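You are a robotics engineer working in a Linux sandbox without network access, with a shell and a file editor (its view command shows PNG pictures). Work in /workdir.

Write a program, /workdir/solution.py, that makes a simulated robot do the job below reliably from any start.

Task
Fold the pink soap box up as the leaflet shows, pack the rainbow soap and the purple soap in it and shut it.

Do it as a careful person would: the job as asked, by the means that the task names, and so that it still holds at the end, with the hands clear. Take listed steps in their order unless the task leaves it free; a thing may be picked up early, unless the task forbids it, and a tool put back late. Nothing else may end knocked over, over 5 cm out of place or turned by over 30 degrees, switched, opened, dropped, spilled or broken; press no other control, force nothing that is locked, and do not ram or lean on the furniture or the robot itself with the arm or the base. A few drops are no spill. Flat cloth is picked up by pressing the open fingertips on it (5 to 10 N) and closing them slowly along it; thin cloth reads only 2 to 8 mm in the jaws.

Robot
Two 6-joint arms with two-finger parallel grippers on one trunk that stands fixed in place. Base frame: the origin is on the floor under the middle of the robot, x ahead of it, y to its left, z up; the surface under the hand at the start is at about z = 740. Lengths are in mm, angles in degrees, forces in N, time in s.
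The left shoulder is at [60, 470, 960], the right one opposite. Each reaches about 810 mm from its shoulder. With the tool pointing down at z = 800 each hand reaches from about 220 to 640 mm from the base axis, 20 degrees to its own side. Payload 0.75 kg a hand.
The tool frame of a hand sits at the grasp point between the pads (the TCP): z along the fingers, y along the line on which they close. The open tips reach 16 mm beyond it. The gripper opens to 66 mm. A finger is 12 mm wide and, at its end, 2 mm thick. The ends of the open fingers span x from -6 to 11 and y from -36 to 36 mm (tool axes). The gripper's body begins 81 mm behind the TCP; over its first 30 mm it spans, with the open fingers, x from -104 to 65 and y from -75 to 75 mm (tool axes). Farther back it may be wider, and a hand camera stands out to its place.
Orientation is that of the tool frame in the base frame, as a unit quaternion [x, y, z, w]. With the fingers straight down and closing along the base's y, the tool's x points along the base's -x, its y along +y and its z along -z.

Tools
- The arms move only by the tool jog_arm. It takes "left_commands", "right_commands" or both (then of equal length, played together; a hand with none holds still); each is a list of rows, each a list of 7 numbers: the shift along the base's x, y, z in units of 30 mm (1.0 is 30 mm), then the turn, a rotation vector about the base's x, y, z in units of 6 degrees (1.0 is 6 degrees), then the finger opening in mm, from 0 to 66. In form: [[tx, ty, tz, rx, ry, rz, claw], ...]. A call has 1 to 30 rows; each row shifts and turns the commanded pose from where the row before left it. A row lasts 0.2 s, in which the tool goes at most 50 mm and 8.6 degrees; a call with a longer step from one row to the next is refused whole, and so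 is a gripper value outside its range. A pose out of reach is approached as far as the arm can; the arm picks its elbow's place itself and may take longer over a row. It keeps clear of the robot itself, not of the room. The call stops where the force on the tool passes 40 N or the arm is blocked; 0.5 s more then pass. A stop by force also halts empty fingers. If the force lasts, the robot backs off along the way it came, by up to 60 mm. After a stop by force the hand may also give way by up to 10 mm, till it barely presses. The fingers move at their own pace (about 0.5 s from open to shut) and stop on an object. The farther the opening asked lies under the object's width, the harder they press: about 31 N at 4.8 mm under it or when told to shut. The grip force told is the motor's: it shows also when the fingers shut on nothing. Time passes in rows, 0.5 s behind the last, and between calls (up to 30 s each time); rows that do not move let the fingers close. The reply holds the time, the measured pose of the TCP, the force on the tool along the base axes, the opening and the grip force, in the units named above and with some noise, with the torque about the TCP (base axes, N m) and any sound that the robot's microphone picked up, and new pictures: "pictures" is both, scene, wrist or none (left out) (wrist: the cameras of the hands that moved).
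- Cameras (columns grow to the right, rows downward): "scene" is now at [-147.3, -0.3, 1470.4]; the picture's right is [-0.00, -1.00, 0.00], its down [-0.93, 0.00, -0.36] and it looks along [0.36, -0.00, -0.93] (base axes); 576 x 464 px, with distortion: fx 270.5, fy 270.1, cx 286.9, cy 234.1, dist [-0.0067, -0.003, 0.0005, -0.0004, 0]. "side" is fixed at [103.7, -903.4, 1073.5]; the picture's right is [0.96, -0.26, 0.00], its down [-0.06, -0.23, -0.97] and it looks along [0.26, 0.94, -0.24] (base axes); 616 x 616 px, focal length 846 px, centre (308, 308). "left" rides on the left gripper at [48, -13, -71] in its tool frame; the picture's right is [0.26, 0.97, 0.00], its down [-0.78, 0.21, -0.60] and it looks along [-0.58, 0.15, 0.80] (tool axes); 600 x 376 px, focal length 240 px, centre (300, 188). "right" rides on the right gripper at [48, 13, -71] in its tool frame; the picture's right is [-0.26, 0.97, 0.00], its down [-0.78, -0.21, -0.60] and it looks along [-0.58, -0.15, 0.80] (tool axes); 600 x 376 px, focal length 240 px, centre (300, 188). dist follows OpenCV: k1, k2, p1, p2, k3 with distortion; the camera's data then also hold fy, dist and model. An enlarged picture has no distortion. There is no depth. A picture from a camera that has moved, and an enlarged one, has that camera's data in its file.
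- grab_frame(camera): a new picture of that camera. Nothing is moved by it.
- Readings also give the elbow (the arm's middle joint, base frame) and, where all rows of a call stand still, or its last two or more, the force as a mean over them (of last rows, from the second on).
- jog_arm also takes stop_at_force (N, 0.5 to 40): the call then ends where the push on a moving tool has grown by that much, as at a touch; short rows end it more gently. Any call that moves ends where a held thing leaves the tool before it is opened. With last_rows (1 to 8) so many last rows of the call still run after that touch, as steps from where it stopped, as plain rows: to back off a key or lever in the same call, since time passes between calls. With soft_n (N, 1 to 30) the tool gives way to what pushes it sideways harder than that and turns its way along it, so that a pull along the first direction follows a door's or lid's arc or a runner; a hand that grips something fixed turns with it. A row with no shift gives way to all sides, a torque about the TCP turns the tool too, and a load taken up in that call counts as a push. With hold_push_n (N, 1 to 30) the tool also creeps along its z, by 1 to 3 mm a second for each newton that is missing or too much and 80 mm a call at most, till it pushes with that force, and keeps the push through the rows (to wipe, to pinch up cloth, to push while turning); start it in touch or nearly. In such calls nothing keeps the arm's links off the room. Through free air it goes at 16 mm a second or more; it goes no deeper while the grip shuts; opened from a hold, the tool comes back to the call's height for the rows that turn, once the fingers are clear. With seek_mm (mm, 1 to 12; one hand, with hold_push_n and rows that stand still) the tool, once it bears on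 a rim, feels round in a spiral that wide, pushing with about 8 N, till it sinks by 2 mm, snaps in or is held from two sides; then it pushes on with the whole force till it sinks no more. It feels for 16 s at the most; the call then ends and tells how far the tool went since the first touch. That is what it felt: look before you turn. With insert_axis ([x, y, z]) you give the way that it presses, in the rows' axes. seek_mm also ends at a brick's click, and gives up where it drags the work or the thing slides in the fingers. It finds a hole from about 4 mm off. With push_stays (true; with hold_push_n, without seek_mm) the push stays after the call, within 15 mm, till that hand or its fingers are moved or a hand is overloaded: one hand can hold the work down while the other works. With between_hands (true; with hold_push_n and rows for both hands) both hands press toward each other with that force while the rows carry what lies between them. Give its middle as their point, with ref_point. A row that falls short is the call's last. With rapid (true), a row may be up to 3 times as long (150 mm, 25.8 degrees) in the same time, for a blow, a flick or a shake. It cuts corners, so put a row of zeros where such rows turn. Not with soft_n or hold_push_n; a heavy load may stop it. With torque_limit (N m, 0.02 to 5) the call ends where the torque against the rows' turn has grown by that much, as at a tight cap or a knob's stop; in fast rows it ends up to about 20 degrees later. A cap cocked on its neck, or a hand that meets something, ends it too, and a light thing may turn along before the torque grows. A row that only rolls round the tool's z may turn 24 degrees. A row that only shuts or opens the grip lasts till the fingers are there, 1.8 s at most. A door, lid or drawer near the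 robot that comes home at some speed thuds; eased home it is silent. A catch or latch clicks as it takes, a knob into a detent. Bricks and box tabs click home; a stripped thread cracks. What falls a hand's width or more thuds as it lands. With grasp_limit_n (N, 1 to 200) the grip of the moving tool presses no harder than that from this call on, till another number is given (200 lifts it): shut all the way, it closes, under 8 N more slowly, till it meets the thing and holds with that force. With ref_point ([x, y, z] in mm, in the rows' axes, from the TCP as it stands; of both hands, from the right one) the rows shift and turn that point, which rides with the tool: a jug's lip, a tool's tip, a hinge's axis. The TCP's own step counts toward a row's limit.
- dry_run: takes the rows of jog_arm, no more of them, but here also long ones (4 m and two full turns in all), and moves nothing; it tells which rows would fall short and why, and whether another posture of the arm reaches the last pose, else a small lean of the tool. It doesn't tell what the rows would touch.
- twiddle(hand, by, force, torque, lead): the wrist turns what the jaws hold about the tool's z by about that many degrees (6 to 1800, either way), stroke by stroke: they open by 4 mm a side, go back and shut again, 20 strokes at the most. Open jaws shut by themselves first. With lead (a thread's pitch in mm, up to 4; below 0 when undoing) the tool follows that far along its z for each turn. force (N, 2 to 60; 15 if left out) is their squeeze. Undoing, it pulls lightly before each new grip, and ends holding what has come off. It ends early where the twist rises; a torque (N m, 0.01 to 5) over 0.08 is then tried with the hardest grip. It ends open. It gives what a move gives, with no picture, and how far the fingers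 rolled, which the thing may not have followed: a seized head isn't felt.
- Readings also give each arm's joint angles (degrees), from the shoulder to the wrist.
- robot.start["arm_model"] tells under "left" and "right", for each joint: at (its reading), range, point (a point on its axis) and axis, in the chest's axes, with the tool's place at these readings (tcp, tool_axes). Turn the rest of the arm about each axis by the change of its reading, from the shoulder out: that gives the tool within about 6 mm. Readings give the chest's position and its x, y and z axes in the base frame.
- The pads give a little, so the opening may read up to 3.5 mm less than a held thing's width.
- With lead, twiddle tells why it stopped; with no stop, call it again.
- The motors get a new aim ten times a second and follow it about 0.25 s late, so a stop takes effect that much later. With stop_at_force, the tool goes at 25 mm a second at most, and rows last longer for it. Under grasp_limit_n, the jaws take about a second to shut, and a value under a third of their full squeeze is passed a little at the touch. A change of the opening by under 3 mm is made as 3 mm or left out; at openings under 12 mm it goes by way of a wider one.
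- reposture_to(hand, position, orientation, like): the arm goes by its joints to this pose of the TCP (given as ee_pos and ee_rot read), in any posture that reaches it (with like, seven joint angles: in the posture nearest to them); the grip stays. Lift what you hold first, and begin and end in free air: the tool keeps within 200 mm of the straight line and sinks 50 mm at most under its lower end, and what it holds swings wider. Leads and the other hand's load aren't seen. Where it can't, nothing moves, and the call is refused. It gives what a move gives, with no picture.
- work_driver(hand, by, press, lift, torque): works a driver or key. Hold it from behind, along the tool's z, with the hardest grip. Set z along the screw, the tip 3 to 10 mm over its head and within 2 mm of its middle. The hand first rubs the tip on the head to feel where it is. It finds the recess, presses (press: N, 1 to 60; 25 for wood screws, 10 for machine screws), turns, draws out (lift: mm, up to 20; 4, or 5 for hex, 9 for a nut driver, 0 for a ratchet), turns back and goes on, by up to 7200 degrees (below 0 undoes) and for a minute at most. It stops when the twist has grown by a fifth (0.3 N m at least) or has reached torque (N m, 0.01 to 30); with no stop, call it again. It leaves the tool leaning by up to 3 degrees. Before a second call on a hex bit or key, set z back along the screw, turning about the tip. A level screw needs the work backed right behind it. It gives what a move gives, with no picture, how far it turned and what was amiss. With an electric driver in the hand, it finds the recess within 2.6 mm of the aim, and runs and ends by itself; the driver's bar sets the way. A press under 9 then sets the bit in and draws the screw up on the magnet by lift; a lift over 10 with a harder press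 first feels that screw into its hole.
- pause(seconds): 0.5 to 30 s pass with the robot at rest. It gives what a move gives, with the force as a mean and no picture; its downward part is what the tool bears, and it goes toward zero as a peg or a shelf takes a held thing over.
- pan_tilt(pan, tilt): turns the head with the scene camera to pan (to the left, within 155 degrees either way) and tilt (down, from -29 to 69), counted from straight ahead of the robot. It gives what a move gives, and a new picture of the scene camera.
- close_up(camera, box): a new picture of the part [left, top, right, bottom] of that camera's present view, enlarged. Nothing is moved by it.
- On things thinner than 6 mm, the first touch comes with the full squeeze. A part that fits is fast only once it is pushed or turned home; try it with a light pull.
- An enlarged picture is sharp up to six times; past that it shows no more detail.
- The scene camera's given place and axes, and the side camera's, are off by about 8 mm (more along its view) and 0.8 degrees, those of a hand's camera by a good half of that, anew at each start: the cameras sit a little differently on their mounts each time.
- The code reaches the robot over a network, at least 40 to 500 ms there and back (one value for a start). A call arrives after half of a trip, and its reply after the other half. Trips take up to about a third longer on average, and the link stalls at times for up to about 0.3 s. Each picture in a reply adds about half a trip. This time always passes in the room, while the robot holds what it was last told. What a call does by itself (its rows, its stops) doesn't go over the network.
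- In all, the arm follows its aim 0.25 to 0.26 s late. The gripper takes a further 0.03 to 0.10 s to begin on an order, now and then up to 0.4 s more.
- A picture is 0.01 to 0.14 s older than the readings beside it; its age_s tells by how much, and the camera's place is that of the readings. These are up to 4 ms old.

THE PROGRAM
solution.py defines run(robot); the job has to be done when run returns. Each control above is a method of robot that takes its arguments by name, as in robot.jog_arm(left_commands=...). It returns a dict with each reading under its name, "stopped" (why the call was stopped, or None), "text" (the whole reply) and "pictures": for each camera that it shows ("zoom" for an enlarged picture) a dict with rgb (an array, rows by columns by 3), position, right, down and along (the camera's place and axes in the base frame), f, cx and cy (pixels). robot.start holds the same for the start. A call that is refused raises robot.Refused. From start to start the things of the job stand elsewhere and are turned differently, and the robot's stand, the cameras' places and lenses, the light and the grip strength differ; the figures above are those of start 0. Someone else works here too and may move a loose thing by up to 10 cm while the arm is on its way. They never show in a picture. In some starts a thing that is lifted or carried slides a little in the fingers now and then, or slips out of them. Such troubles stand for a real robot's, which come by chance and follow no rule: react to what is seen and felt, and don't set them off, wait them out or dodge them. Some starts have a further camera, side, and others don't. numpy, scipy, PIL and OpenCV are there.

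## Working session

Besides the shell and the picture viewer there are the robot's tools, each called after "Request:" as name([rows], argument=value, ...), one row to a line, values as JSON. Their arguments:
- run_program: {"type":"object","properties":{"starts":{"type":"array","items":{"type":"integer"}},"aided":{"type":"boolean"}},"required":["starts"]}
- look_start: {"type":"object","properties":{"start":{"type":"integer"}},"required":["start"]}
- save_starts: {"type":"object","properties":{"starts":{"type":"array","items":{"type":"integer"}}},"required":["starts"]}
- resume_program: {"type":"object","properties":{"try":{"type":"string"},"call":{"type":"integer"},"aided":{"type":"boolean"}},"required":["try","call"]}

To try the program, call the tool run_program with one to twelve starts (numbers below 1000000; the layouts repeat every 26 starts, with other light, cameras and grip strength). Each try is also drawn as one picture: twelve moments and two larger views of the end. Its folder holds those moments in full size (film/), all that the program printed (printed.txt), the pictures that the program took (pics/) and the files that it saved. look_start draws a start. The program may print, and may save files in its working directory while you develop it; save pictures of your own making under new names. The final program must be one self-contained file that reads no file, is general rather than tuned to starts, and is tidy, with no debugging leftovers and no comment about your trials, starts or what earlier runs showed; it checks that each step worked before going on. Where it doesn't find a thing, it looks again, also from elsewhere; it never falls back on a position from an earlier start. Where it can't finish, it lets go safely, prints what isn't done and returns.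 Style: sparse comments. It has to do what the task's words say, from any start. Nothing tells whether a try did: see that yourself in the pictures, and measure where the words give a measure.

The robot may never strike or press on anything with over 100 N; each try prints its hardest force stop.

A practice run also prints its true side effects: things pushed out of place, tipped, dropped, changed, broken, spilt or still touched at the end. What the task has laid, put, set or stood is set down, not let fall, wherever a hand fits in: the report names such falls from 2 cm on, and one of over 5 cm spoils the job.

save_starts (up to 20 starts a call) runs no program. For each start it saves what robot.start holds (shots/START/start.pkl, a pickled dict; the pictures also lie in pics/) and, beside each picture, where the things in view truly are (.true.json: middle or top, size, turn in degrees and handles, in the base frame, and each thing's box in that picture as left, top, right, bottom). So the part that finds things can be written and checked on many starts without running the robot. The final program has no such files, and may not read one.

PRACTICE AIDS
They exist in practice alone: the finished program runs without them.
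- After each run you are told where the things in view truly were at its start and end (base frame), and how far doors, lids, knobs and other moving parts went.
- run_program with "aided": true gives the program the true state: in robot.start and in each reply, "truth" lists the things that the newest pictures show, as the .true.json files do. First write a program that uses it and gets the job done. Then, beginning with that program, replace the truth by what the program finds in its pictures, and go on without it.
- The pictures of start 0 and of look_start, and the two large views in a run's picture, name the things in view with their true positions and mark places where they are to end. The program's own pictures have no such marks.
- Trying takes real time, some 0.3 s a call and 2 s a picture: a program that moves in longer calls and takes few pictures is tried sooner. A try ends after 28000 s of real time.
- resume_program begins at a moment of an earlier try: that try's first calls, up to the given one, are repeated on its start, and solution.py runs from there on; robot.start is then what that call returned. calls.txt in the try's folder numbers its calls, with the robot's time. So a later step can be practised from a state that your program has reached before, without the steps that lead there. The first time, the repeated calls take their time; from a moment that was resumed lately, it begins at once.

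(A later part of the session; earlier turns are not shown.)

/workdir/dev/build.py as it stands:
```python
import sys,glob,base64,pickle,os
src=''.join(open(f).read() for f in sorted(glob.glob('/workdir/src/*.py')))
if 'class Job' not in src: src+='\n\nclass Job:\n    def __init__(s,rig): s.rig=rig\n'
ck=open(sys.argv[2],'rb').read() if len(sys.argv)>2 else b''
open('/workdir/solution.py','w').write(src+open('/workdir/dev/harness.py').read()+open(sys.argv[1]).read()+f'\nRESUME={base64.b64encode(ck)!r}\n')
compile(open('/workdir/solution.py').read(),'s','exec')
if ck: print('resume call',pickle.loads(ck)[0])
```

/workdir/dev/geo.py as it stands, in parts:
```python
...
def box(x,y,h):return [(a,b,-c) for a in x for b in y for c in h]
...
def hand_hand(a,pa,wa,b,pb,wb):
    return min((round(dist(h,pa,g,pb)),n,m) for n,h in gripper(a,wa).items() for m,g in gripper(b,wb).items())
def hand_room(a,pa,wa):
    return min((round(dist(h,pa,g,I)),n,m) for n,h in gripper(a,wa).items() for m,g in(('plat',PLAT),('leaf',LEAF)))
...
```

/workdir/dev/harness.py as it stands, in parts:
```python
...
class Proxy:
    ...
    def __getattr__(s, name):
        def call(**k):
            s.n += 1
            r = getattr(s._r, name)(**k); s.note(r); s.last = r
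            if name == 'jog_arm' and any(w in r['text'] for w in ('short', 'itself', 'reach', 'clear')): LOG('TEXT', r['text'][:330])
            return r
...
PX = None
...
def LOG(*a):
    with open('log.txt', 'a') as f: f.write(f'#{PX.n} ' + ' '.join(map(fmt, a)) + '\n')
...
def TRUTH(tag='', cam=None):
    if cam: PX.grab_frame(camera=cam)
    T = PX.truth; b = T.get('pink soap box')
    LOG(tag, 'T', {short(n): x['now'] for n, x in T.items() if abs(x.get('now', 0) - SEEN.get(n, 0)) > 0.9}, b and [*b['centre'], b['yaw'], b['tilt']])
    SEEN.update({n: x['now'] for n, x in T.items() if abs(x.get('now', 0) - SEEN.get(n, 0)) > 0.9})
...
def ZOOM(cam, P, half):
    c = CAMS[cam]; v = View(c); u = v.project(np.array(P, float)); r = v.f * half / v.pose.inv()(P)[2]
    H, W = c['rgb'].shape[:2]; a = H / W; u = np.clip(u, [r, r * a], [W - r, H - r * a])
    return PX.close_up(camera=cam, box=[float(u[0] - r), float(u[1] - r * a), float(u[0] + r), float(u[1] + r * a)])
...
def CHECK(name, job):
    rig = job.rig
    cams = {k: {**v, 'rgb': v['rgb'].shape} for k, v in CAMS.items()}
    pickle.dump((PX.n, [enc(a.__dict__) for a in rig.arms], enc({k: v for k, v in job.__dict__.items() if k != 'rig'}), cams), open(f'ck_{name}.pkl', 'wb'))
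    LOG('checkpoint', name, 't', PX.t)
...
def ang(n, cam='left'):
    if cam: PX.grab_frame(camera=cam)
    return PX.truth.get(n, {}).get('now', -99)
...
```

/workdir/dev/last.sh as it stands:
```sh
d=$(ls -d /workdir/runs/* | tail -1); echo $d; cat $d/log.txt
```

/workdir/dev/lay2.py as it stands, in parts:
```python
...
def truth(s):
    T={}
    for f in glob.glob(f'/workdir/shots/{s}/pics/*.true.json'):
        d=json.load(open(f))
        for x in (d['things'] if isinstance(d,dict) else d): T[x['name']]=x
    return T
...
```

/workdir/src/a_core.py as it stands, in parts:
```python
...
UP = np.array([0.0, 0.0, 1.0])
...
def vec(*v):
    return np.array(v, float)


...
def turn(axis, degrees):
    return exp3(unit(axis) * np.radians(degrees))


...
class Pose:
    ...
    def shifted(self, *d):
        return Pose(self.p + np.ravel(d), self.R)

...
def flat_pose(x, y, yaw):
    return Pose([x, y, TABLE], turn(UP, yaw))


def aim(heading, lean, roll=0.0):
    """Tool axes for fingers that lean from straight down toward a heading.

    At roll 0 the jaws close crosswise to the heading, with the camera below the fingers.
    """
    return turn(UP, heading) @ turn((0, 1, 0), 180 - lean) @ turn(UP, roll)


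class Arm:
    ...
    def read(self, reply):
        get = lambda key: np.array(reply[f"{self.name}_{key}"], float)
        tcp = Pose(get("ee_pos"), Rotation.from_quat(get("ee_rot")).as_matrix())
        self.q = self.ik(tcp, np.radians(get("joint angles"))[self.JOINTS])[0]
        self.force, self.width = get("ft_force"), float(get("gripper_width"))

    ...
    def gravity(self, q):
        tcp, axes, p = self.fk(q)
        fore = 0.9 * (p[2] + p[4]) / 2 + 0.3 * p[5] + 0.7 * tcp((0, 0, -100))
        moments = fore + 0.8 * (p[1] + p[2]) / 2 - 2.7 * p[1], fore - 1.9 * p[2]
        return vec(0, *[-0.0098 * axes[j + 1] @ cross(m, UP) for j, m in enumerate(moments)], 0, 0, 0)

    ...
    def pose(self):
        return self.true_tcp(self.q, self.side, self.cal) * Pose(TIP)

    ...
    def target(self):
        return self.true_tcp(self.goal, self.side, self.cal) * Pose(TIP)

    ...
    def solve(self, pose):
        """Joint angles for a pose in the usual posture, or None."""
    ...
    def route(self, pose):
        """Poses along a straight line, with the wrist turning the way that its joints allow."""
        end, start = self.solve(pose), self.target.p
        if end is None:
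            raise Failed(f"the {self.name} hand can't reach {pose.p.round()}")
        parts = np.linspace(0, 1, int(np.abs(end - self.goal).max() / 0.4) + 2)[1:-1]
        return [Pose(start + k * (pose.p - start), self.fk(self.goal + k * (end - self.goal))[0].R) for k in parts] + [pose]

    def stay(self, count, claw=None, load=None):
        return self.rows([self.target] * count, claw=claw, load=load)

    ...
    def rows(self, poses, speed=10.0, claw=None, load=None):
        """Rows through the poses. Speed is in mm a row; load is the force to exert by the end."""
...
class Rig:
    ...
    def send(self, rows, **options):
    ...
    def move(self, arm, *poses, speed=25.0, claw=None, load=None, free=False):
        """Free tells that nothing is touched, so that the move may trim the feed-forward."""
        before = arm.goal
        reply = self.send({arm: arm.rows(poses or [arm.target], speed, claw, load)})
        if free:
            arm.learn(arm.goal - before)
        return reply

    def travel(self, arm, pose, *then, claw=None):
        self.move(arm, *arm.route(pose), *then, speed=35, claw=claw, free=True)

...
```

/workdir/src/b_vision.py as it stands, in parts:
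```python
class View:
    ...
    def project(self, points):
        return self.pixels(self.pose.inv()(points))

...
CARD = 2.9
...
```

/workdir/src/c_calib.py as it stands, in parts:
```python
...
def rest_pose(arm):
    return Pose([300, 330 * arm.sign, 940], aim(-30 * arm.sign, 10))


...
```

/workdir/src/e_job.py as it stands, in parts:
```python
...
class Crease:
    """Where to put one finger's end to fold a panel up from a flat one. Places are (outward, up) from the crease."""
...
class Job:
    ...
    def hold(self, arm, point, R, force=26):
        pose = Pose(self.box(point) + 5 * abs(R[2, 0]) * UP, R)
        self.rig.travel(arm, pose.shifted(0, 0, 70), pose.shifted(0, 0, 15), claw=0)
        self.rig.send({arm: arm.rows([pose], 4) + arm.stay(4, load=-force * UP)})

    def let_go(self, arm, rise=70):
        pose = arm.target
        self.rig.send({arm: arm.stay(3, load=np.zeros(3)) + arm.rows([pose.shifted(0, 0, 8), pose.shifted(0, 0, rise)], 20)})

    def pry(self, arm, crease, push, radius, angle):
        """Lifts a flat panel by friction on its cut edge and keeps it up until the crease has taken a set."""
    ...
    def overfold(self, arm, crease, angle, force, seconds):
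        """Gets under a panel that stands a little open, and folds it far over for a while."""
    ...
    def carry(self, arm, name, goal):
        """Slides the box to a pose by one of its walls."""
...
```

View /workdir/start0/pics/000_scene.png

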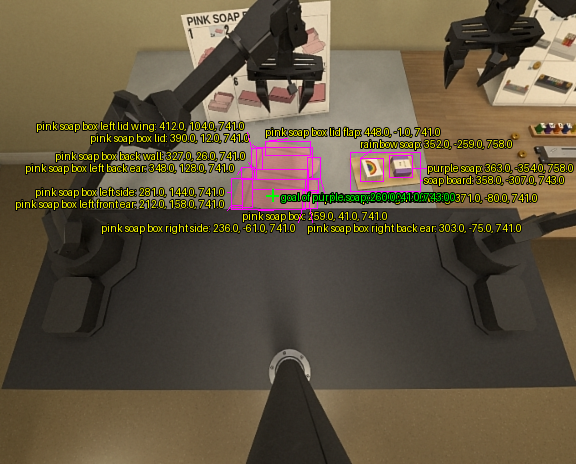

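```bash
cd /workdir; cat dev/lay2.py; python3 - <<'E'
import json
d=json.load(open('/workdir/shots/9/pics/000_scene.true.json')) if __import__('os').path.exists('/workdir/shots/9/pics/000_scene.true.json') else None
import glob; print(glob.glob('/workdir/shots/9/*/*'))
t=d['things'] if isinstance(d,dict) else d
for x in t:
    if 'pink soap box ' not in x['name']: print(x)
print([x for x in t if 'pink soap box ' in x['name']][0])
E
cat runs/040*/log.txt | head -50; python3 dev/lay2.py >/dev/null 2>&1; ls -la dev/m.png
```

```text
exec(open('/workdir/dev/geo.py').read())
import json
def truth(s):
    T={}
    for f in glob.glob(f'/workdir/shots/{s}/pics/*.true.json'):
        d=json.load(open(f))
        for x in (d['things'] if isinstance(d,dict) else d): T[x['name']]=x
    return T
if __name__=='__main__':
  ims=[]
  for s in range(26):
    st=pickle.load(open(f'shots/{s}/start.pkl','rb'));v=View(st['pictures']['scene'])
    x,y=np.meshgrid(np.arange(720,100,-3.3),np.arange(480,-480,-3.3),indexing='ij')
    uv=v.project(np.stack([x,y,np.full_like(x,742)],-1)).astype(np.float32)
    im=cv2.remap(v.rgb,uv[...,0],uv[...,1],cv2.INTER_LINEAR)[...,::-1].copy()
    cv2.putText(im,str(s),(3,16),0,.6,(0,255,255),2)
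    cv2.line(im,(145,0),(145,190),(0,255,0),1);cv2.line(im,(0,97),(290,97),(0,255,0),1)
    ims.append(im)
  ims+= [ims[0]*0]*4
  cv2.imwrite('dev/m.png',np.vstack([np.hstack(ims[k:k+5]) for k in range(0,30,5)]))
['/workdir/shots/9/pics/000_scene.png', '/workdir/shots/9/pics/000_left.json', '/workdir/shots/9/pics/000_left.png', '/workdir/shots/9/pics/000_side.true.json', '/workdir/shots/9/pics/000_scene.json', '/workdir/shots/9/pics/000_scene.true.json', '/workdir/shots/9/pics/000_right.true.json', '/workdir/shots/9/pics/000_right.png', '/workdir/shots/9/pics/000_left.true.json', '/workdir/shots/9/pics/000_side.json', '/workdir/shots/9/pics/000_right.json', '/workdir/shots/9/pics/000_side.png']
{'name': 'pink soap box', 'centre': [322.0, 53.0, 741.0], 'size': [173.0, 103.0, 3.0], 'yaw': -87.0, 'tilt': 0, 'foot_top_z': [740.0, 743.0], 'box': [183, 187, 250, 233]}
{'name': 'rainbow soap', 'centre': [406.0, -261.0, 758.0], 'size': [64.0, 50.0, 24.0], 'yaw': -165.0, 'tilt': 0, 'foot_top_z': [746.0, 770.0], 'box': [300, 148, 325, 173]}
{'name': 'purple soap', 'centre': [424.0, -355.0, 758.0], 'size': [64.0, 50.0, 24.0], 'yaw': -172.0, 'tilt': 0, 'foot_top_z': [746.0, 770.0], 'box': [328, 138, 352, 162]}
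{'name': 'soap board', 'centre': [415.0, -308.0, 743.0], 'size': [120.0, 200.0, 6.0], 'yaw': -169.0, 'tilt': 0, 'foot_top_z': [740.0, 746.0], 'box': [289, 134, 363, 185]}
{'name': 'pink soap box inside', 'top': [323.0, 53.0, 743.0], 'size': [146.0, 66.0], 'yaw': -87.0}
#295  T {RBE:85.8 RS:87.9 IW:99.0 BW:3.6 WT:79.7 FW:89.2 RFE:89.4 LF:99.6 LID:4.8 LBE:85.8 LS:87.9} [343.0 51.0 741.0 -24.0 0]
#303  T {} [275.0 57.0 741.0 -89.0 0]
#309  T {} [276.0 57.0 753.0 -89.0 9]
#309 g [0.  8.6 3.3 0.  0.  0. ]
#312 in [25.  -1.6] [-5.2 18.8  4.7]
#313   up 4.9 [25.   1.9] [-4.1 17.6 -4.3]
#314   up 7.9 [24.4  3.3] [-1.4 17.7 -5. ]
#315   up 10.9 [23.3  8.1] [-0.7 14.8 -3.2]
#316   up 13.9 [20.  14.7] [-3.4 15.1  1.7]
#317   up 16.8 [11.8 22.8] [-2.4  9.4  4.1]
#318 pry T {LLW:62.2} [276.0 57.0 753.0 -89.0 9]
#320 held T {LLW:67.5} [276.0 57.0 753.0 -89.0 9]
#322 rest T {LLW:34.5} [276.0 57.0 753.0 -89.0 9]
#324 over [-17.6   6.2] [-18.1 6.8] [-4.9  5.2  5.3]
#325 over T {LLW:161.7} [276.0 57.0 753.0 -89.0 9]
#327 held T {LLW:164.9} [276.0 57.0 753.0 -89.0 9]
#329 rest T {LLW:95.5} [276.0 57.0 753.0 -89.0 9]
#332 checkpoint leftwing t 541.4
#333  T {} [275.0 57.0 741.0 -90.0 0]
#337  T {} [276.0 57.0 752.0 -90.0 9]
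#337 g [ 0.  10.   3.9  0.   0.   0. ]
#340 in [27.4 -1.2] [ -9.3 -28.2   7.5]
#341   up 4.9 [27.4 -1. ] [ -2.7 -21.2  -4.8]
#342   up 7.9 [27.5 -0.5] [ -1.5 -20.6  -6.8]
#343   up 10.9 [27.6  0.1] [  1.5 -17.   -6.7]
#344   up 13.9 [27.8  0.9] [  2.  -16.1  -7.5]
#345   up 16.8 [27.5  1.8] [  5.4 -11.6  -7.3]
#346   up 19.8 [27.5  2.3] [  5.7 -11.6  -7.9]
#347   up 22.8 [27.6  2.8] [ 9.7 -7.9 -8. ]
#348   up 25.7 [27.9  3.4] [  9.8  -7.6 -10.3]
#349   up 28.7 [27.8  3.9] [ 10.8  -6.3 -10.7]
#350   up 31.7 [27.9  5.3] [  9.9  -4.5 -11.1]
#351   up 34.6 [-0.2 43.5] [-0.4 -0.7 -3.4]
#352 pry T {} [277.0 57.0 752.0 -90.0 9]
#354 held T {} [277.0 57.0 752.0 -90.0 9]
#356 rest T {} [277.0 57.0 752.0 -90.0 9]
#358 over [-18.4   1.5] [-18.1 6.8] [-4.8 -5.4  2.2]
#359 over T {} [277.0 56.0 752.0 -89.0 9]
#361 held T {} [277.0 56.0 752.0 -89.0 9]
#363 rest T {} [277.0 56.0 752.0 -89.0 9]
#363 Traceback (most recent call last):
  File "solution.py", line 841, in run
    experiment(job)
    ~~~~~~~~~~^^^^^
  File "solution.py", line 864, in experiment
    assert ang(f'{arm.name} lid wing',None)>80
           ^^^^^^^^^^^^^^^^^^^^^^^^^^^^^^^^^^^
AssertionError

-rw-r--r-- 1 agent agent 1934066 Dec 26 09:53 dev/m.png
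```

View /workdir/dev/m.png

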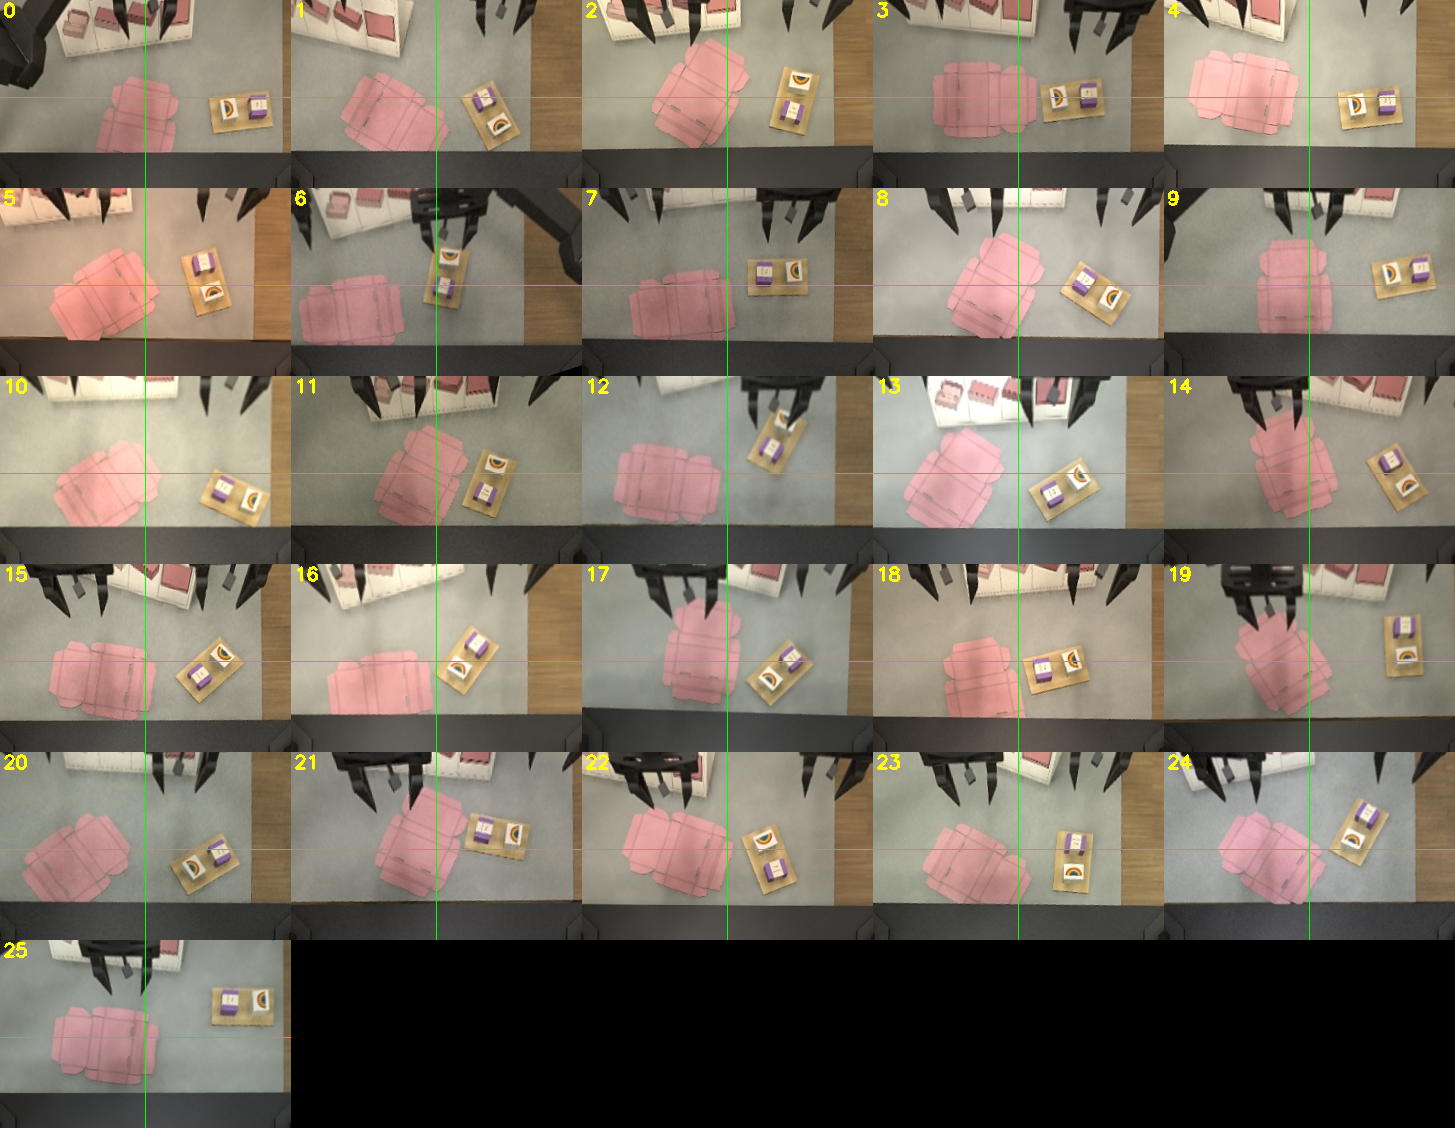

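```bash
cd /workdir; python3 - <<'E'
exec(open('/workdir/dev/geo.py').read())
ims=[]
for s in (9,0,16,5):
    st=pickle.load(open(f'shots/{s}/start.pkl','rb'))
    if 'side' not in st['pictures']: continue
    v=View(st['pictures']['side']);im=v.rgb[...,::-1].copy()
    for z in(740,780,830):
        for y in(-400,0,400):
            u=v.project(vec(172,y,z));cv2.circle(im,tuple(int(a) for a in u),2,(0,255,0),-1)
    print(s,v.pose.p);ims.append(im)
cv2.imwrite('dev/m.png',np.hstack(ims[:2]))
E
```

```text
9 [ 270.9  680.2 1068.3]
0 [ 103.7 -903.4 1073.5]
16 [ 287.7 -686.7 1056.3]
5 [ -21.  1168.7 1280.3]
```

View /workdir/dev/m.png

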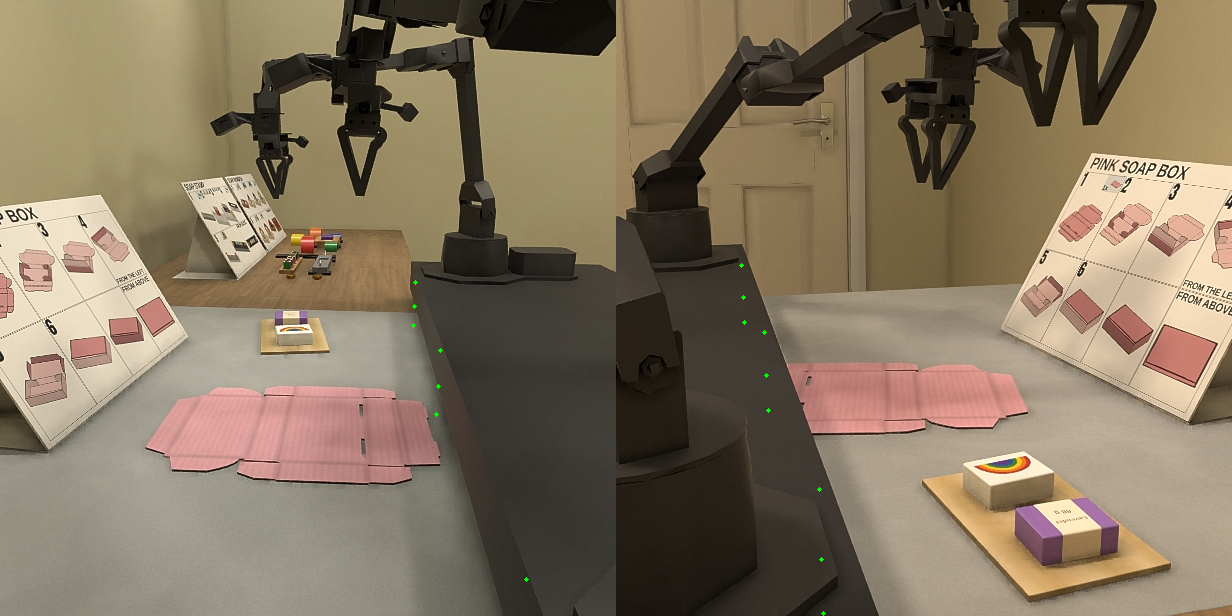

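```bash
cd /workdir; cat > dev/x16.py <<'E'
def truthbox(job,cam):
    TRUTH('',cam);b=PX.truth['pink soap box'];job.box=flat_pose(b['centre'][0]+2.5,b['centre'][1]-(2 if cam=='left' else 4),b['yaw'])
def experiment(job):
    rig=job.rig;L,R=rig.arms;truthbox(job,'left')
    job.carry(L,'left side',flat_pose(400,60,50));truthbox(job,'left')
    rig.move(L,L.target.shifted(0,120,40))
    job.hold(R,(-28,135,CARD),aim(55,30))
    C=lambda w=40,r=ROLL:Crease(job.box,"right lid wing",4,12,r,w)
    rig.travel(L,C().pose(45,60),claw=40);truthbox(job,'left');LOG('g',L.gravity(L.solve(C().pose(28,0))),np.degrees(L.q))
    job.pry(L,C(),15,28,45);TRUTH('rest','left')
    L.claw=22;job.overfold(L,C(22),168,4,4);TRUTH('rest','left')
    assert ang('right lid wing',None)>80
    rig.move(L,L.target.shifted(0,60,40));job.let_go(R);rig.move(R,R.target.shifted(0,-150,20))
    truthbox(job,'left')
    job.carry(L,'left side',flat_pose(320,30,0));truthbox(job,'left')
    rig.move(L,L.target.shifted(0,200,60))
    CHECK('wings',job)
    ZOOM('side',job.box((0,80,20)),160)
ROLL=90
E
python3 - <<'E'
exec(open('/workdir/dev/geo.py').read())
B=flat_pose(400,60,50)
for r in(90,-90):
    c=Crease(B,"right lid wing",4,12,r,40);print(r,np.degrees(L.solve(c.pose(28,0))), np.degrees(L.solve(c.pose(-18,7))))
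    h=Pose(B((-28,135,CARD)),aim(55,30));print(np.degrees(R.solve(h)),hand_hand('left',c.pose(-18,7),22,'right',h,0),hand_room('right',h,0))
E
ls runs/040*/*.pkl; python3 dev/build.py dev/x16.py runs/040_start9/ck_leftwing.pkl
```

```text
90 [ 34.   29.  113.7  18.7  40.1 159.3] [ 40.9  27.7 114.2  19.1  39.5 166. ]
[ 72.8  53.9  67.8 -17.4  30.7  30.5] (3, 'rail', 'brk') (-1, 'rail', 'plat')
-90 [ 34.1  29.6 112.4  18.4  40.8 -20.3] [ 40.9  28.3 112.9  18.8  40.2 -13.7]
[ 72.8  53.9  67.8 -17.4  30.7  30.5] (2, 'rail', 'brk') (-1, 'rail', 'plat')
runs/040_start9/ck_leftwing.pkl
resume call 332
```

```bash
cd /workdir; sed -i 's/flat_pose(400,60,50)/flat_pose(435,60,50)/; s/(-28,135,CARD),aim(55,30)/(-38,135,CARD),aim(55,30)/; s/^ROLL=90/ROLL=-90/' dev/x16.py; python3 dev/build.py dev/x16.py runs/040_start9/ck_leftwing.pkl
```

```text
resume call 332
```

Request:
resume_program(try="040_start9", call=332, aided=true)

```text
start 9: the program ran to its end; ended at 603 s after 37 calls; force stops 0; side effects: soap box lid is still touched; picture: runs/044_start9/film.png
truly, at the start (base frame, mm): pink soap box middle [322.0, 53.0, 741.0], turned -87.0 degrees; rainbow soap middle [406.0, -261.0, 758.0], turned -165.0 degrees; pink soap box inside top [323.0, 53.0, 743.0], turned -87.0 degrees; purple soap middle [424.0, -355.0, 758.0], turned -172.0 degrees; soap board middle [415.0, -308.0, 743.0], turned -169.0 degrees; pink soap box right front ear middle [256.0, -54.0, 741.0], turned to 0.0 degrees (shut 90.0, open 0.0); pink soap box front wall middle [252.0, 50.0, 741.0], turned to -0.0 degrees (shut 90.0, open 0.0); pink soap box right side middle [326.0, -52.0, 741.0], turned to 0.0 degrees (shut 90.0, open 0.0); pink soap box wall top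 middle [231.0, 49.0, 741.0], turned to -0.0 degrees (shut 90.0, open 0.0); pink soap box inner wall middle [210.0, 48.0, 741.0], turned to -0.0 degrees (shut 90.0, open 0.0); pink soap box right back ear middle [395.0, -48.0, 741.0], turned to 0.0 degrees (shut 90.0, open 0.0); pink soap box back wall middle [391.0, 56.0, 741.0], turned to -0.0 degrees (shut 90.0, open 0.0); pink soap box left front ear middle [247.0, 154.0, 741.0], turned to 0.0 degrees (shut 90.0, open 0.0); pink soap box left side middle [317.0, 158.0, 741.0], turned to 0.0 degrees (shut 90.0, open 0.0); pink soap box right lid wing middle [462.0, -36.0, 741.0], turned to 0.0 degrees (shut 90.0, open 0.0); pink soap box lid middle [456.0, 59.0, 741.0], turned to -0.0 degrees (shut 90.0, open 0.0)
truly, at the end (base frame, mm): pink soap box middle [403.0, 32.0, 753.0], turned 44.0 degrees; rainbow soap middle [406.0, -261.0, 758.0], turned -165.0 degrees; pink soap box inside top [402.0, 34.0, 754.0], turned 44.0 degrees; pink soap box left lid wing middle [251.0, 75.0, 754.0], turned to 95.4 degrees (shut 90.0, open 0.0); pink soap box lid middle [311.0, 129.0, 741.0], turned to 5.1 degrees (shut 90.0, open 0.0); pink soap box right lid wing middle [376.0, 194.0, 750.0], turned to 43.7 degrees (shut 90.0, open 0.0); pink soap box lid flap middle [281.0, 161.0, 755.0], turned to 99.5 degrees (shut 90.0, open 0.0); pink soap box back wall middle [356.0, 83.0, 743.0], turned to 4.0 degrees (shut 90.0, open 0.0); pink soap box left back ear middle [319.0, 24.0, 763.0], turned to 85.7 degrees (shut 90.0, open 0.0); pink soap box right back ear middle [416.0, 116.0, 763.0], turned to 85.7 degrees (shut 90.0, open 0.0); pink soap box left side middle [338.0, -25.0, 771.0], turned to 87.9 degrees (shut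 90.0, open 0.0); pink soap box right side middle [464.0, 95.0, 771.0], turned to 87.9 degrees (shut 90.0, open 0.0); pink soap box inner wall middle [432.0, 3.0, 779.0], turned to 98.9 degrees (shut 90.0, open 0.0); pink soap box wall top middle [432.0, 2.0, 797.0], turned to 79.8 degrees (shut 90.0, open 0.0); pink soap box right front ear middle [481.0, 45.0, 779.0], turned to 89.4 degrees (shut 90.0, open 0.0); pink soap box front wall middle [437.0, -3.0, 779.0], turned to 89.2 degrees (shut 90.0, open 0.0)
truly, parts that move: pink soap box right front ear turns from 90 (shut) to 0 (open) degrees: 0 at the start, 0 to 89.4 on the way, 89.4 at the end; pink soap box front wall turns from 90 (shut) to 0 (open) degrees: -0 at the start, -0 to 89.2 on the way, 89.2 at the end; pink soap box right side turns from 90 (shut) to 0 (open) degrees: 0 at the start, 0 to 87.9 on the way, 87.9 at the end; pink soap box wall top turns from 90 (shut) to 0 (open) degrees: -0 at the start, -0 to 79.8 on the way, 79.8 at the end; pink soap box inner wall turns from 90 (shut) to 0 (open) degrees: -0 at the start, -0 to 99 on the way, 98.9 at the end; pink soap box right back ear turns from 90 (shut) to 0 (open) degrees: 0 at the start, 0 to 85.8 on the way, 85.7 at the end; pink soap box back wall turns from 90 (shut) to 0 (open) degrees: -0 at the start, -0 to 4 on the way, 4 at the end; pink soap box left front ear turns from 90 (shut) to 0 (open) degrees: 0 at the start, 0 to 89.4 on the way, 89.4 at the end
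EXC
```

```bash
cd /workdir; sh dev/last.sh
```

```text
/workdir/runs/044_start9
#333  T {LLW:95.5 RBE:85.7 LBE:85.8 LF:99.5 LID:5.1 RS:87.9 LS:87.9 BW:3.9 RFE:89.4 WT:79.8 IW:98.9} [275.0 57.0 741.0 -90.0 0]
#339 TEXT t: 562.3
left_ee_pos: [337.8, -18.6, 798.3]
left_ee_rot: [0.393, 0.918, 0.006, -0.045]
left_ft_force: [-21.4, 5.6, -8.4]
left_wrist_torque: [-0.44, -2.03, -1.11]
left_gripper_width: 25.9
left_grip_force: 0.1
left_joint angles: [59.5, 58.2, 0.0, 45.4, 2.5, 81.0, 12.6]
left_elbow: [204.9, 223.0, 1067.9]
left hand out of reach, app
#340  T {LFE:89.4 FW:89.2} [404.0 31.0 741.0 42.0 0]
#345  T {} [404.0 31.0 753.0 42.0 9]
#345 g [0.  7.9 2.9 0.  0.  0. ] [ 31.1  31.   99.8  17.6  54.3 -24.8]
#348 in [26.3 -1.5] [12.8 11.3  8.5]
#349   up 4.9 [25.8 -1.1] [18.   7.4 -3.5]
#350   up 7.9 [25.3 -1.1] [20.4  6.7 -4.5]
#351   up 10.9 [25.3  1.5] [19.1  7.  -3.9]
#352   up 13.9 [24.9  3.6] [21.2  4.9 -3. ]
#353   up 16.8 [24.2  5.7] [20.3  6.3 -1.9]
#354   up 19.8 [23.9  8. ] [20.2  5.4 -2.5]
#355   up 22.8 [22.3 11.8] [18.3  6.1  1.2]
#356   up 25.7 [20.3 15.1] [17.4  6.2  2.6]
#357   up 28.7 [17.4 18.7] [15.9  5.   5.5]
#358 pry T {RLW:47.5} [404.0 33.0 753.0 43.0 9]
#360 held T {RLW:51.4} [404.0 33.0 753.0 43.0 9]
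#362 rest T {RLW:18.8} [404.0 33.0 753.0 43.0 9]
#364 over [-1. -1.] [-18.1 6.8] [ 5.4 17.3 24.5]
#365 over T {RLW:76.3} [404.0 33.0 753.0 43.0 9]
#367 held T {} [404.0 33.0 753.0 44.0 9]
#369 rest T {RLW:43.7} [403.0 32.0 753.0 44.0 9]
#369 Traceback (most recent call last):
  File "solution.py", line 841, in run
    experiment(job)
    ~~~~~~~~~~^^^^^
  File "solution.py", line 862, in experiment
    assert ang('right lid wing',None)>80
           ^^^^^^^^^^^^^^^^^^^^^^^^^^^^^
AssertionError
```

```bash
cd /workdir; ls runs/044*/film runs/044*/pics | head -40; grep -n "" runs/044*/calls.txt | sed -n '333,345p' | cut -c1-260
```

```text
runs/044_start9/film:
00_469s.png
01_469s.png
02_496s.png
03_496s.png
04_523s.png
05_523s.png
06_553s.png
07_553s.png
08_582s.png
09_582s.png
10_603s.png
11_603s.png

runs/044_start9/pics:
394_left.json
394_left.png
402_left.json
402_left.png
407_left.json
407_left.png
421_left.json
421_left.png
423_left.json
423_left.png
425_left.json
425_left.png
428_left.json
428_left.png
430_left.json
430_left.png
432_left.json
432_left.png
333:333 541.5 s grab_frame
334:334 548.2 s jog_arm
335:335 550.0 s jog_arm
336:336 552.8 s jog_arm
337:337 559.4 s jog_arm
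338:338 560.3 s jog_arm
339:339 562.3 s jog_arm
340:340 562.3 s grab_frame
341:341 564.2 s jog_arm
342:342 567.4 s jog_arm
343:343 569.5 s jog_arm
344:344 570.9 s jog_arm
345:345 571.0 s grab_frame
```

View /workdir/runs/044_start9/film.png

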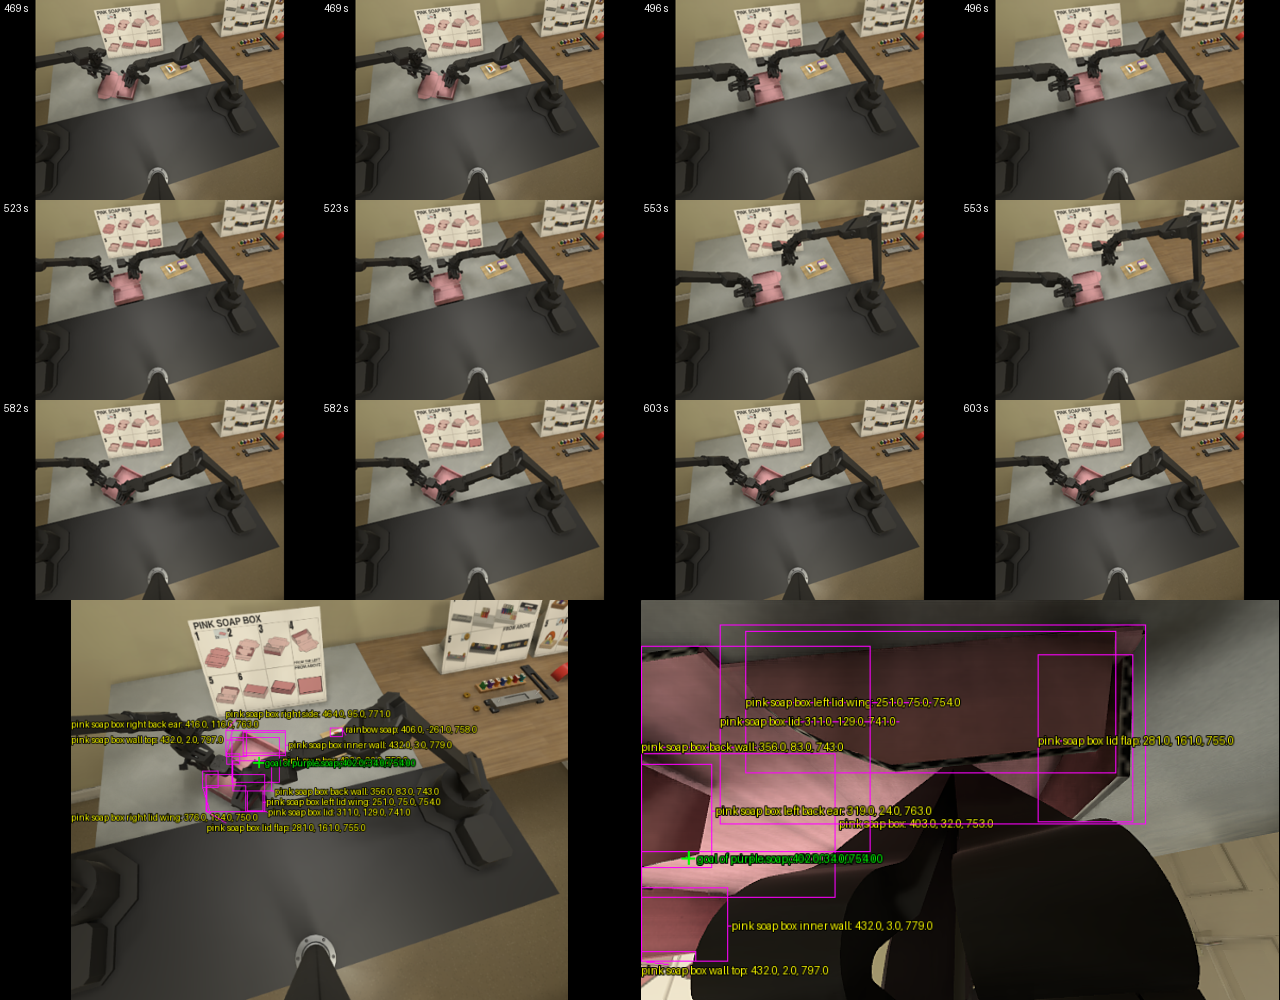

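```bash
cd /workdir; python3 - <<'E'
import re
s=open('dev/harness.py').read()
s=s.replace("LOG('TEXT', r['text'][:330])","LOG('TEXT', [l[:200] for l in r['text'].split('\\n') if not l.startswith(('left_','right_','t:','chest','head'))][:3])")
open('dev/harness.py','w').write(s)
s=open('dev/x16.py').read()
s=s.replace("    job.carry(L,'left side',flat_pose(435","    rig.travel(R,rest_pose(R))\n    job.carry(L,'left side',flat_pose(435")
s=s.replace("rig.move(R,R.target.shifted(0,-150,20))","rig.travel(R,rest_pose(R))")
open('dev/x16.py','w').write(s)
E
python3 dev/build.py dev/x16.py runs/040_start9/ck_leftwing.pkl
```

```text
resume call 332
```

Request:
resume_program(try="040_start9", call=332, aided=true)

```text
start 9: the program ran to its end; ended at 573 s after 12 calls; force stops 1, the hardest at 40 N; side effects: none; picture: runs/045_start9/film.png
truly, at the start (base frame, mm): pink soap box middle [322.0, 53.0, 741.0], turned -87.0 degrees; rainbow soap middle [406.0, -261.0, 758.0], turned -165.0 degrees; pink soap box inside top [323.0, 53.0, 743.0], turned -87.0 degrees; purple soap middle [424.0, -355.0, 758.0], turned -172.0 degrees; soap board middle [415.0, -308.0, 743.0], turned -169.0 degrees; pink soap box right front ear middle [256.0, -54.0, 741.0], turned to 0.0 degrees (shut 90.0, open 0.0); pink soap box front wall middle [252.0, 50.0, 741.0], turned to -0.0 degrees (shut 90.0, open 0.0); pink soap box right side middle [326.0, -52.0, 741.0], turned to 0.0 degrees (shut 90.0, open 0.0); pink soap box wall top middle [231.0, 49.0, 741.0], turned to -0.0 degrees (shut 90.0, open 0.0); pink soap box inner wall middle [210.0, 48.0, 741.0], turned to -0.0 degrees (shut 90.0, open 0.0); pink soap box right back ear middle [395.0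, -48.0, 741.0], turned to 0.0 degrees (shut 90.0, open 0.0); pink soap box back wall middle [391.0, 56.0, 741.0], turned to -0.0 degrees (shut 90.0, open 0.0); pink soap box left front ear middle [247.0, 154.0, 741.0], turned to 0.0 degrees (shut 90.0, open 0.0); pink soap box left side middle [317.0, 158.0, 741.0], turned to 0.0 degrees (shut 90.0, open 0.0); pink soap box right lid wing middle [462.0, -36.0, 741.0], turned to 0.0 degrees (shut 90.0, open 0.0); pink soap box lid middle [456.0, 59.0, 741.0], turned to -0.0 degrees (shut 90.0, open 0.0)
truly, at the end (base frame, mm): pink soap box middle [435.0, 63.0, 741.0], turned 51.0 degrees; rainbow soap middle [406.0, -261.0, 758.0], turned -165.0 degrees; pink soap box inside top [433.0, 64.0, 743.0], turned 51.0 degrees; purple soap middle [424.0, -355.0, 758.0], turned -172.0 degrees; pink soap box lid flap middle [299.0, 173.0, 772.0], turned to 99.5 degrees (shut 90.0, open 0.0); pink soap box lid middle [331.0, 147.0, 751.0], turned to 5.2 degrees (shut 90.0, open 0.0); pink soap box left lid wing middle [280.0, 85.0, 764.0], turned to 95.4 degrees (shut 90.0, open 0.0); pink soap box back wall middle [381.0, 107.0, 743.0], turned to 3.8 degrees (shut 90.0, open 0.0); pink soap box left back ear middle [354.0, 43.0, 760.0], turned to 85.7 degrees (shut 90.0, open 0.0); pink soap box right back ear middle [438.0, 146.0, 760.0], turned to 85.7 degrees (shut 90.0, open 0.0); pink soap box right lid wing middle [389.0, 222.0, 752.0], turned to 0.3 degrees (shut 90.0, open 0.0); pink soap box right side middle [490.0, 131.0, 760.0], turned to 87.9 degrees (shut 90.0, open 0.0); pink soap box wall top middle [473.0, 33.0, 778.0], turned to 79.8 degrees (shut 90.0, open 0.0); pink soap box inner wall middle [470.0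, 35.0, 761.0], turned to 98.9 degrees (shut 90.0, open 0.0); pink soap box left side middle [380.0, -4.0, 760.0], turned to 87.9 degrees (shut 90.0, open 0.0); pink soap box front wall middle [475.0, 31.0, 760.0], turned to 89.2 degrees (shut 90.0, open 0.0)
truly, parts that move: pink soap box right front ear turns from 90 (shut) to 0 (open) degrees: 0 at the start, 0 to 0 on the way, 0 at the end; pink soap box front wall turns from 90 (shut) to 0 (open) degrees: -0 at the start, -0 to 89.2 on the way, 89.2 at the end; pink soap box right side turns from 90 (shut) to 0 (open) degrees: 0 at the start, 0 to 87.9 on the way, 87.9 at the end; pink soap box wall top turns from 90 (shut) to 0 (open) degrees: -0 at the start, -0 to 79.8 on the way, 79.8 at the end; pink soap box inner wall turns from 90 (shut) to 0 (open) degrees: -0 at the start, -0 to 98.9 on the way, 98.9 at the end; pink soap box right back ear turns from 90 (shut) to 0 (open) degrees: 0 at the start, 0 to 85.7 on the way, 85.7 at the end; pink soap box back wall turns from 90 (shut) to 0 (open) degrees: -0 at the start, -0 to 3.9 on the way, 3.8 at the end; pink soap box left front ear turns from 90 (shut) to 0 (open) degrees: 0 at the start, 0 to 89.4 on the way, 89.4 at the end
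EXC
```

```bash
cd /workdir; sh dev/last.sh
```

```text
/workdir/runs/045_start9
#333  T {LLW:95.5 RBE:85.7 LBE:85.8 LF:99.5 LID:5.1 RS:87.9 LS:87.9 BW:3.9 WT:79.8 IW:98.9 FW:89.2} [275.0 57.0 741.0 -90.0 0]
#341  T {LFE:89.4} [435.0 63.0 741.0 51.0 0]
#344 STOP stopped in row 6 (right hand): the force on the tool passed its limit at 40 N (the readings are from after the
#344 Traceback (most recent call last):
  File "solution.py", line 841, in run
    experiment(job)
    ~~~~~~~~~~^^^^^
  File "solution.py", line 858, in experiment
    job.hold(R,(-38,135,CARD),aim(55,30))
    ~~~~~~~~^^^^^^^^^^^^^^^^^^^^^^^^^^^^^
  File "solution.py", line 685, in hold
    self.rig.send({arm: arm.rows([pose], 4) + arm.stay(4, load=-force * UP)})
    ~~~~~~~~~~~~~^^^^^^^^^^^^^^^^^^^^^^^^^^^^^^^^^^^^^^^^^^^^^^^^^^^^^^^^^^^^
  File "solution.py", line 311, in send
    raise (Slipped if "left the tool" in reply["stopped"] else Failed)(reply["stopped"])
<run_path>.Failed: stopped in row 6 (right hand): the force on the tool passed its limit at 40 N (the readings are from after the stop) (hand on the other arm); the commanded pose is now the measured one
```

```bash
cd /workdir; python3 - <<'E'
s=open('dev/x16.py').read()
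s=s.replace("    rig.move(L,L.target.shifted(0,120,40))\n    job.hold(R,(-38,135,CARD),aim(55,30))\n","    rig.move(L,L.target.shifted(0,120,10))\n")
s=s.replace("claw=40);truthbox(job,'left');LOG","claw=40);job.hold(R,(-38,135,CARD),aim(55,30));truthbox(job,'left');LOG")
open('dev/x16.py','w').write(s)
E
python3 dev/build.py dev/x16.py runs/040_start9/ck_leftwing.pkl
```

```text
resume call 332
```

Request:
resume_program(try="040_start9", call=332, aided=true)

```text
start 9: the program ran to its end; ended at 626 s after 45 calls; force stops 0; side effects: none; picture: runs/046_start9/film.png
truly, at the start (base frame, mm): pink soap box middle [322.0, 53.0, 741.0], turned -87.0 degrees; rainbow soap middle [406.0, -261.0, 758.0], turned -165.0 degrees; pink soap box inside top [323.0, 53.0, 743.0], turned -87.0 degrees; purple soap middle [424.0, -355.0, 758.0], turned -172.0 degrees; soap board middle [415.0, -308.0, 743.0], turned -169.0 degrees; pink soap box right front ear middle [256.0, -54.0, 741.0], turned to 0.0 degrees (shut 90.0, open 0.0); pink soap box front wall middle [252.0, 50.0, 741.0], turned to -0.0 degrees (shut 90.0, open 0.0); pink soap box right side middle [326.0, -52.0, 741.0], turned to 0.0 degrees (shut 90.0, open 0.0); pink soap box wall top middle [231.0, 49.0, 741.0], turned to -0.0 degrees (shut 90.0, open 0.0); pink soap box inner wall middle [210.0, 48.0, 741.0], turned to -0.0 degrees (shut 90.0, open 0.0); pink soap box right back ear middle [395.0, -48.0, 741.0], turned to 0.0 degrees (shut 90.0, open 0.0); pink soap box back wall middle [391.0, 56.0, 741.0], turned to -0.0 degrees (shut 90.0, open 0.0); pink soap box left front ear middle [247.0, 154.0, 741.0], turned to 0.0 degrees (shut 90.0, open 0.0); pink soap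 box left side middle [317.0, 158.0, 741.0], turned to 0.0 degrees (shut 90.0, open 0.0); pink soap box right lid wing middle [462.0, -36.0, 741.0], turned to 0.0 degrees (shut 90.0, open 0.0); pink soap box lid middle [456.0, 59.0, 741.0], turned to -0.0 degrees (shut 90.0, open 0.0)
truly, at the end (base frame, mm): pink soap box middle [322.0, 34.0, 741.0], turned 1.0 degrees; rainbow soap middle [406.0, -261.0, 758.0], turned -165.0 degrees; pink soap box inside top [322.0, 35.0, 743.0], turned 1.0 degrees; purple soap middle [424.0, -355.0, 758.0], turned -172.0 degrees; pink soap box left lid wing middle [240.0, 166.0, 764.0], turned to 95.4 degrees (shut 90.0, open 0.0); pink soap box lid flap middle [320.0, 209.0, 772.0], turned to 99.5 degrees (shut 90.0, open 0.0); pink soap box lid middle [320.0, 167.0, 751.0], turned to 5.2 degrees (shut 90.0, open 0.0); pink soap box left back ear middle [255.0, 82.0, 760.0], turned to 85.7 degrees (shut 90.0, open 0.0); pink soap box back wall middle [321.0, 103.0, 743.0], turned to 3.9 degrees (shut 90.0, open 0.0); pink soap box right lid wing middle [400.0, 168.0, 764.0], turned to 99.7 degrees (shut 90.0, open 0.0); pink soap box left side middle [235.0, 32.0, 760.0], turned to 87.9 degrees (shut 90.0, open 0.0); soap board middle [415.0, -308.0, 743.0], turned -169.0 degrees; pink soap box right back ear middle [388.0, 84.0, 760.0], turned to 85.7 degrees (shut 90.0, open 0.0); pink soap box left front ear middle [258.0, -16.0, 760.0], turned to 89.4 degrees (shut 90.0, open 0.0); pink soap box wall top middle [323.0, -15.0, 778.0], turned to 79.8 degrees (shut 90.0, open 0.0); pink soap box inner wall middle [323.0, -11.0, 761.0], turned to 98.9 degrees (shut 90.0, open 0.0)
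truly, parts that move: pink soap box right front ear turns from 90 (shut) to 0 (open) degrees: 0 at the start, 0 to 89.4 on the way, 89.4 at the end; pink soap box front wall turns from 90 (shut) to 0 (open) degrees: -0 at the start, -0 to 89.2 on the way, 89.2 at the end; pink soap box right side turns from 90 (shut) to 0 (open) degrees: 0 at the start, 0 to 87.9 on the way, 87.9 at the end; pink soap box wall top turns from 90 (shut) to 0 (open) degrees: -0 at the start, -0 to 79.8 on the way, 79.8 at the end; pink soap box inner wall turns from 90 (shut) to 0 (open) degrees: -0 at the start, -0 to 98.9 on the way, 98.9 at the end; pink soap box right back ear turns from 90 (shut) to 0 (open) degrees: 0 at the start, 0 to 85.7 on the way, 85.7 at the end; pink soap box back wall turns from 90 (shut) to 0 (open) degrees: -0 at the start, -0 to 3.9 on the way, 3.9 at the end; pink soap box left front ear turns from 90 (shut) to 0 (open) degrees: 0 at the start, 0 to 89.4 on the way, 89.4 at the end
```

```bash
cd /workdir; sh dev/last.sh
```

```text
/workdir/runs/046_start9
#333  T {LLW:95.5 RBE:85.7 LBE:85.8 LF:99.5 LID:5.1 RS:87.9 LS:87.9 BW:3.9 WT:79.8 IW:98.9 FW:89.2} [275.0 57.0 741.0 -90.0 0]
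#341  T {LFE:89.4} [434.0 63.0 741.0 51.0 0]
#346  T {} [434.0 64.0 753.0 51.0 9]
#346 g [0.  7.6 2.8 0.  0.  0. ] [ 27.4  24.7 104.5  18.   55.1 -19.6]
#349 in [27.5 -1.5] [13.2 11.4 -1.5]
#350   up 4.9 [25.9  7.2] [12.8 11.5 -1.7]
#351   up 7.9 [24.9 10.6] [15.2 10.1 -0.5]
#352   up 10.9 [23.  14.3] [14.4  9.5  3.1]
#353   up 13.9 [21.1 16.7] [12.7  8.8  3.3]
#354   up 16.8 [17.3 21.1] [10.   7.2  5.9]
#355 pry T {RLW:54.7 RFE:89.4} [433.0 64.0 753.0 51.0 9]
#357 held T {RLW:59.0} [433.0 64.0 753.0 51.0 9]
#359 rest T {RLW:28.6} [433.0 63.0 753.0 51.0 9]
#361 over [-17.3   4.9] [-18.1 6.8] [0.7 2.1 5.2]
#362 over T {RLW:168.6} [433.0 63.0 753.0 51.0 9]
#364 held T {RLW:171.9} [433.0 63.0 753.0 51.0 9]
#366 rest T {RLW:99.7} [433.0 63.0 753.0 51.0 9]
#370  T {} [434.0 63.0 741.0 51.0 0]
#375  T {} [322.0 34.0 741.0 1.0 0]
#376 checkpoint wings t 625.6
```

```bash
cd /workdir; cat > dev/x17.py <<'E'
def experiment(job):
    rig=job.rig;L,R=rig.arms
    rig.travel(L,rest_pose(L));TRUTH('','side');T=dict(PX.truth)
    for name,x in(('rainbow soap',-35),('purple soap',35)):
        t=T[name];soap=Pose((t['centre'][0]+2.6,t['centre'][1]-5,770),turn(UP,t['yaw']+180))
        grip=Pose((0,0,-12),aim(0,18))
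        a=soap*grip;b=job.box*Pose((x,1.5,CARD+24))*grip
        rig.travel(R,a.shifted(0,0,70),a.shifted(0,0,25),claw=66)
        rig.send({R:R.rows([a],5)+R.stay(4,claw=0)},grasp_limit_n=200);LOG('grip',R.width,R.force,R.pose.p-a.p)
        rig.move(R,a.shifted(0,0,60),speed=15);LOG('lift',R.width,R.force,R.pose.p-R.target.p)
        rig.move(R,*R.route(b.shifted(0,0,60)),speed=25);LOG('over',R.width,R.pose.p-R.target.p,np.degrees(R.q));TRUTH('','right');LOG(PX.truth.get(name))
        rig.move(R,b.shifted(0,0,10),b.shifted(0,0,-1),speed=6);LOG('down',R.width,R.force,R.pose.p-R.target.p)
        rig.send({R:R.stay(2,claw=57)+R.rows([b.shifted(0,0,60)],10)});TRUTH('','right');LOG(PX.truth.get(name))
    CHECK('packed',job)
E
python3 dev/build.py dev/x17.py runs/046_start9/ck_wings.pkl
```

```text
resume call 376
```

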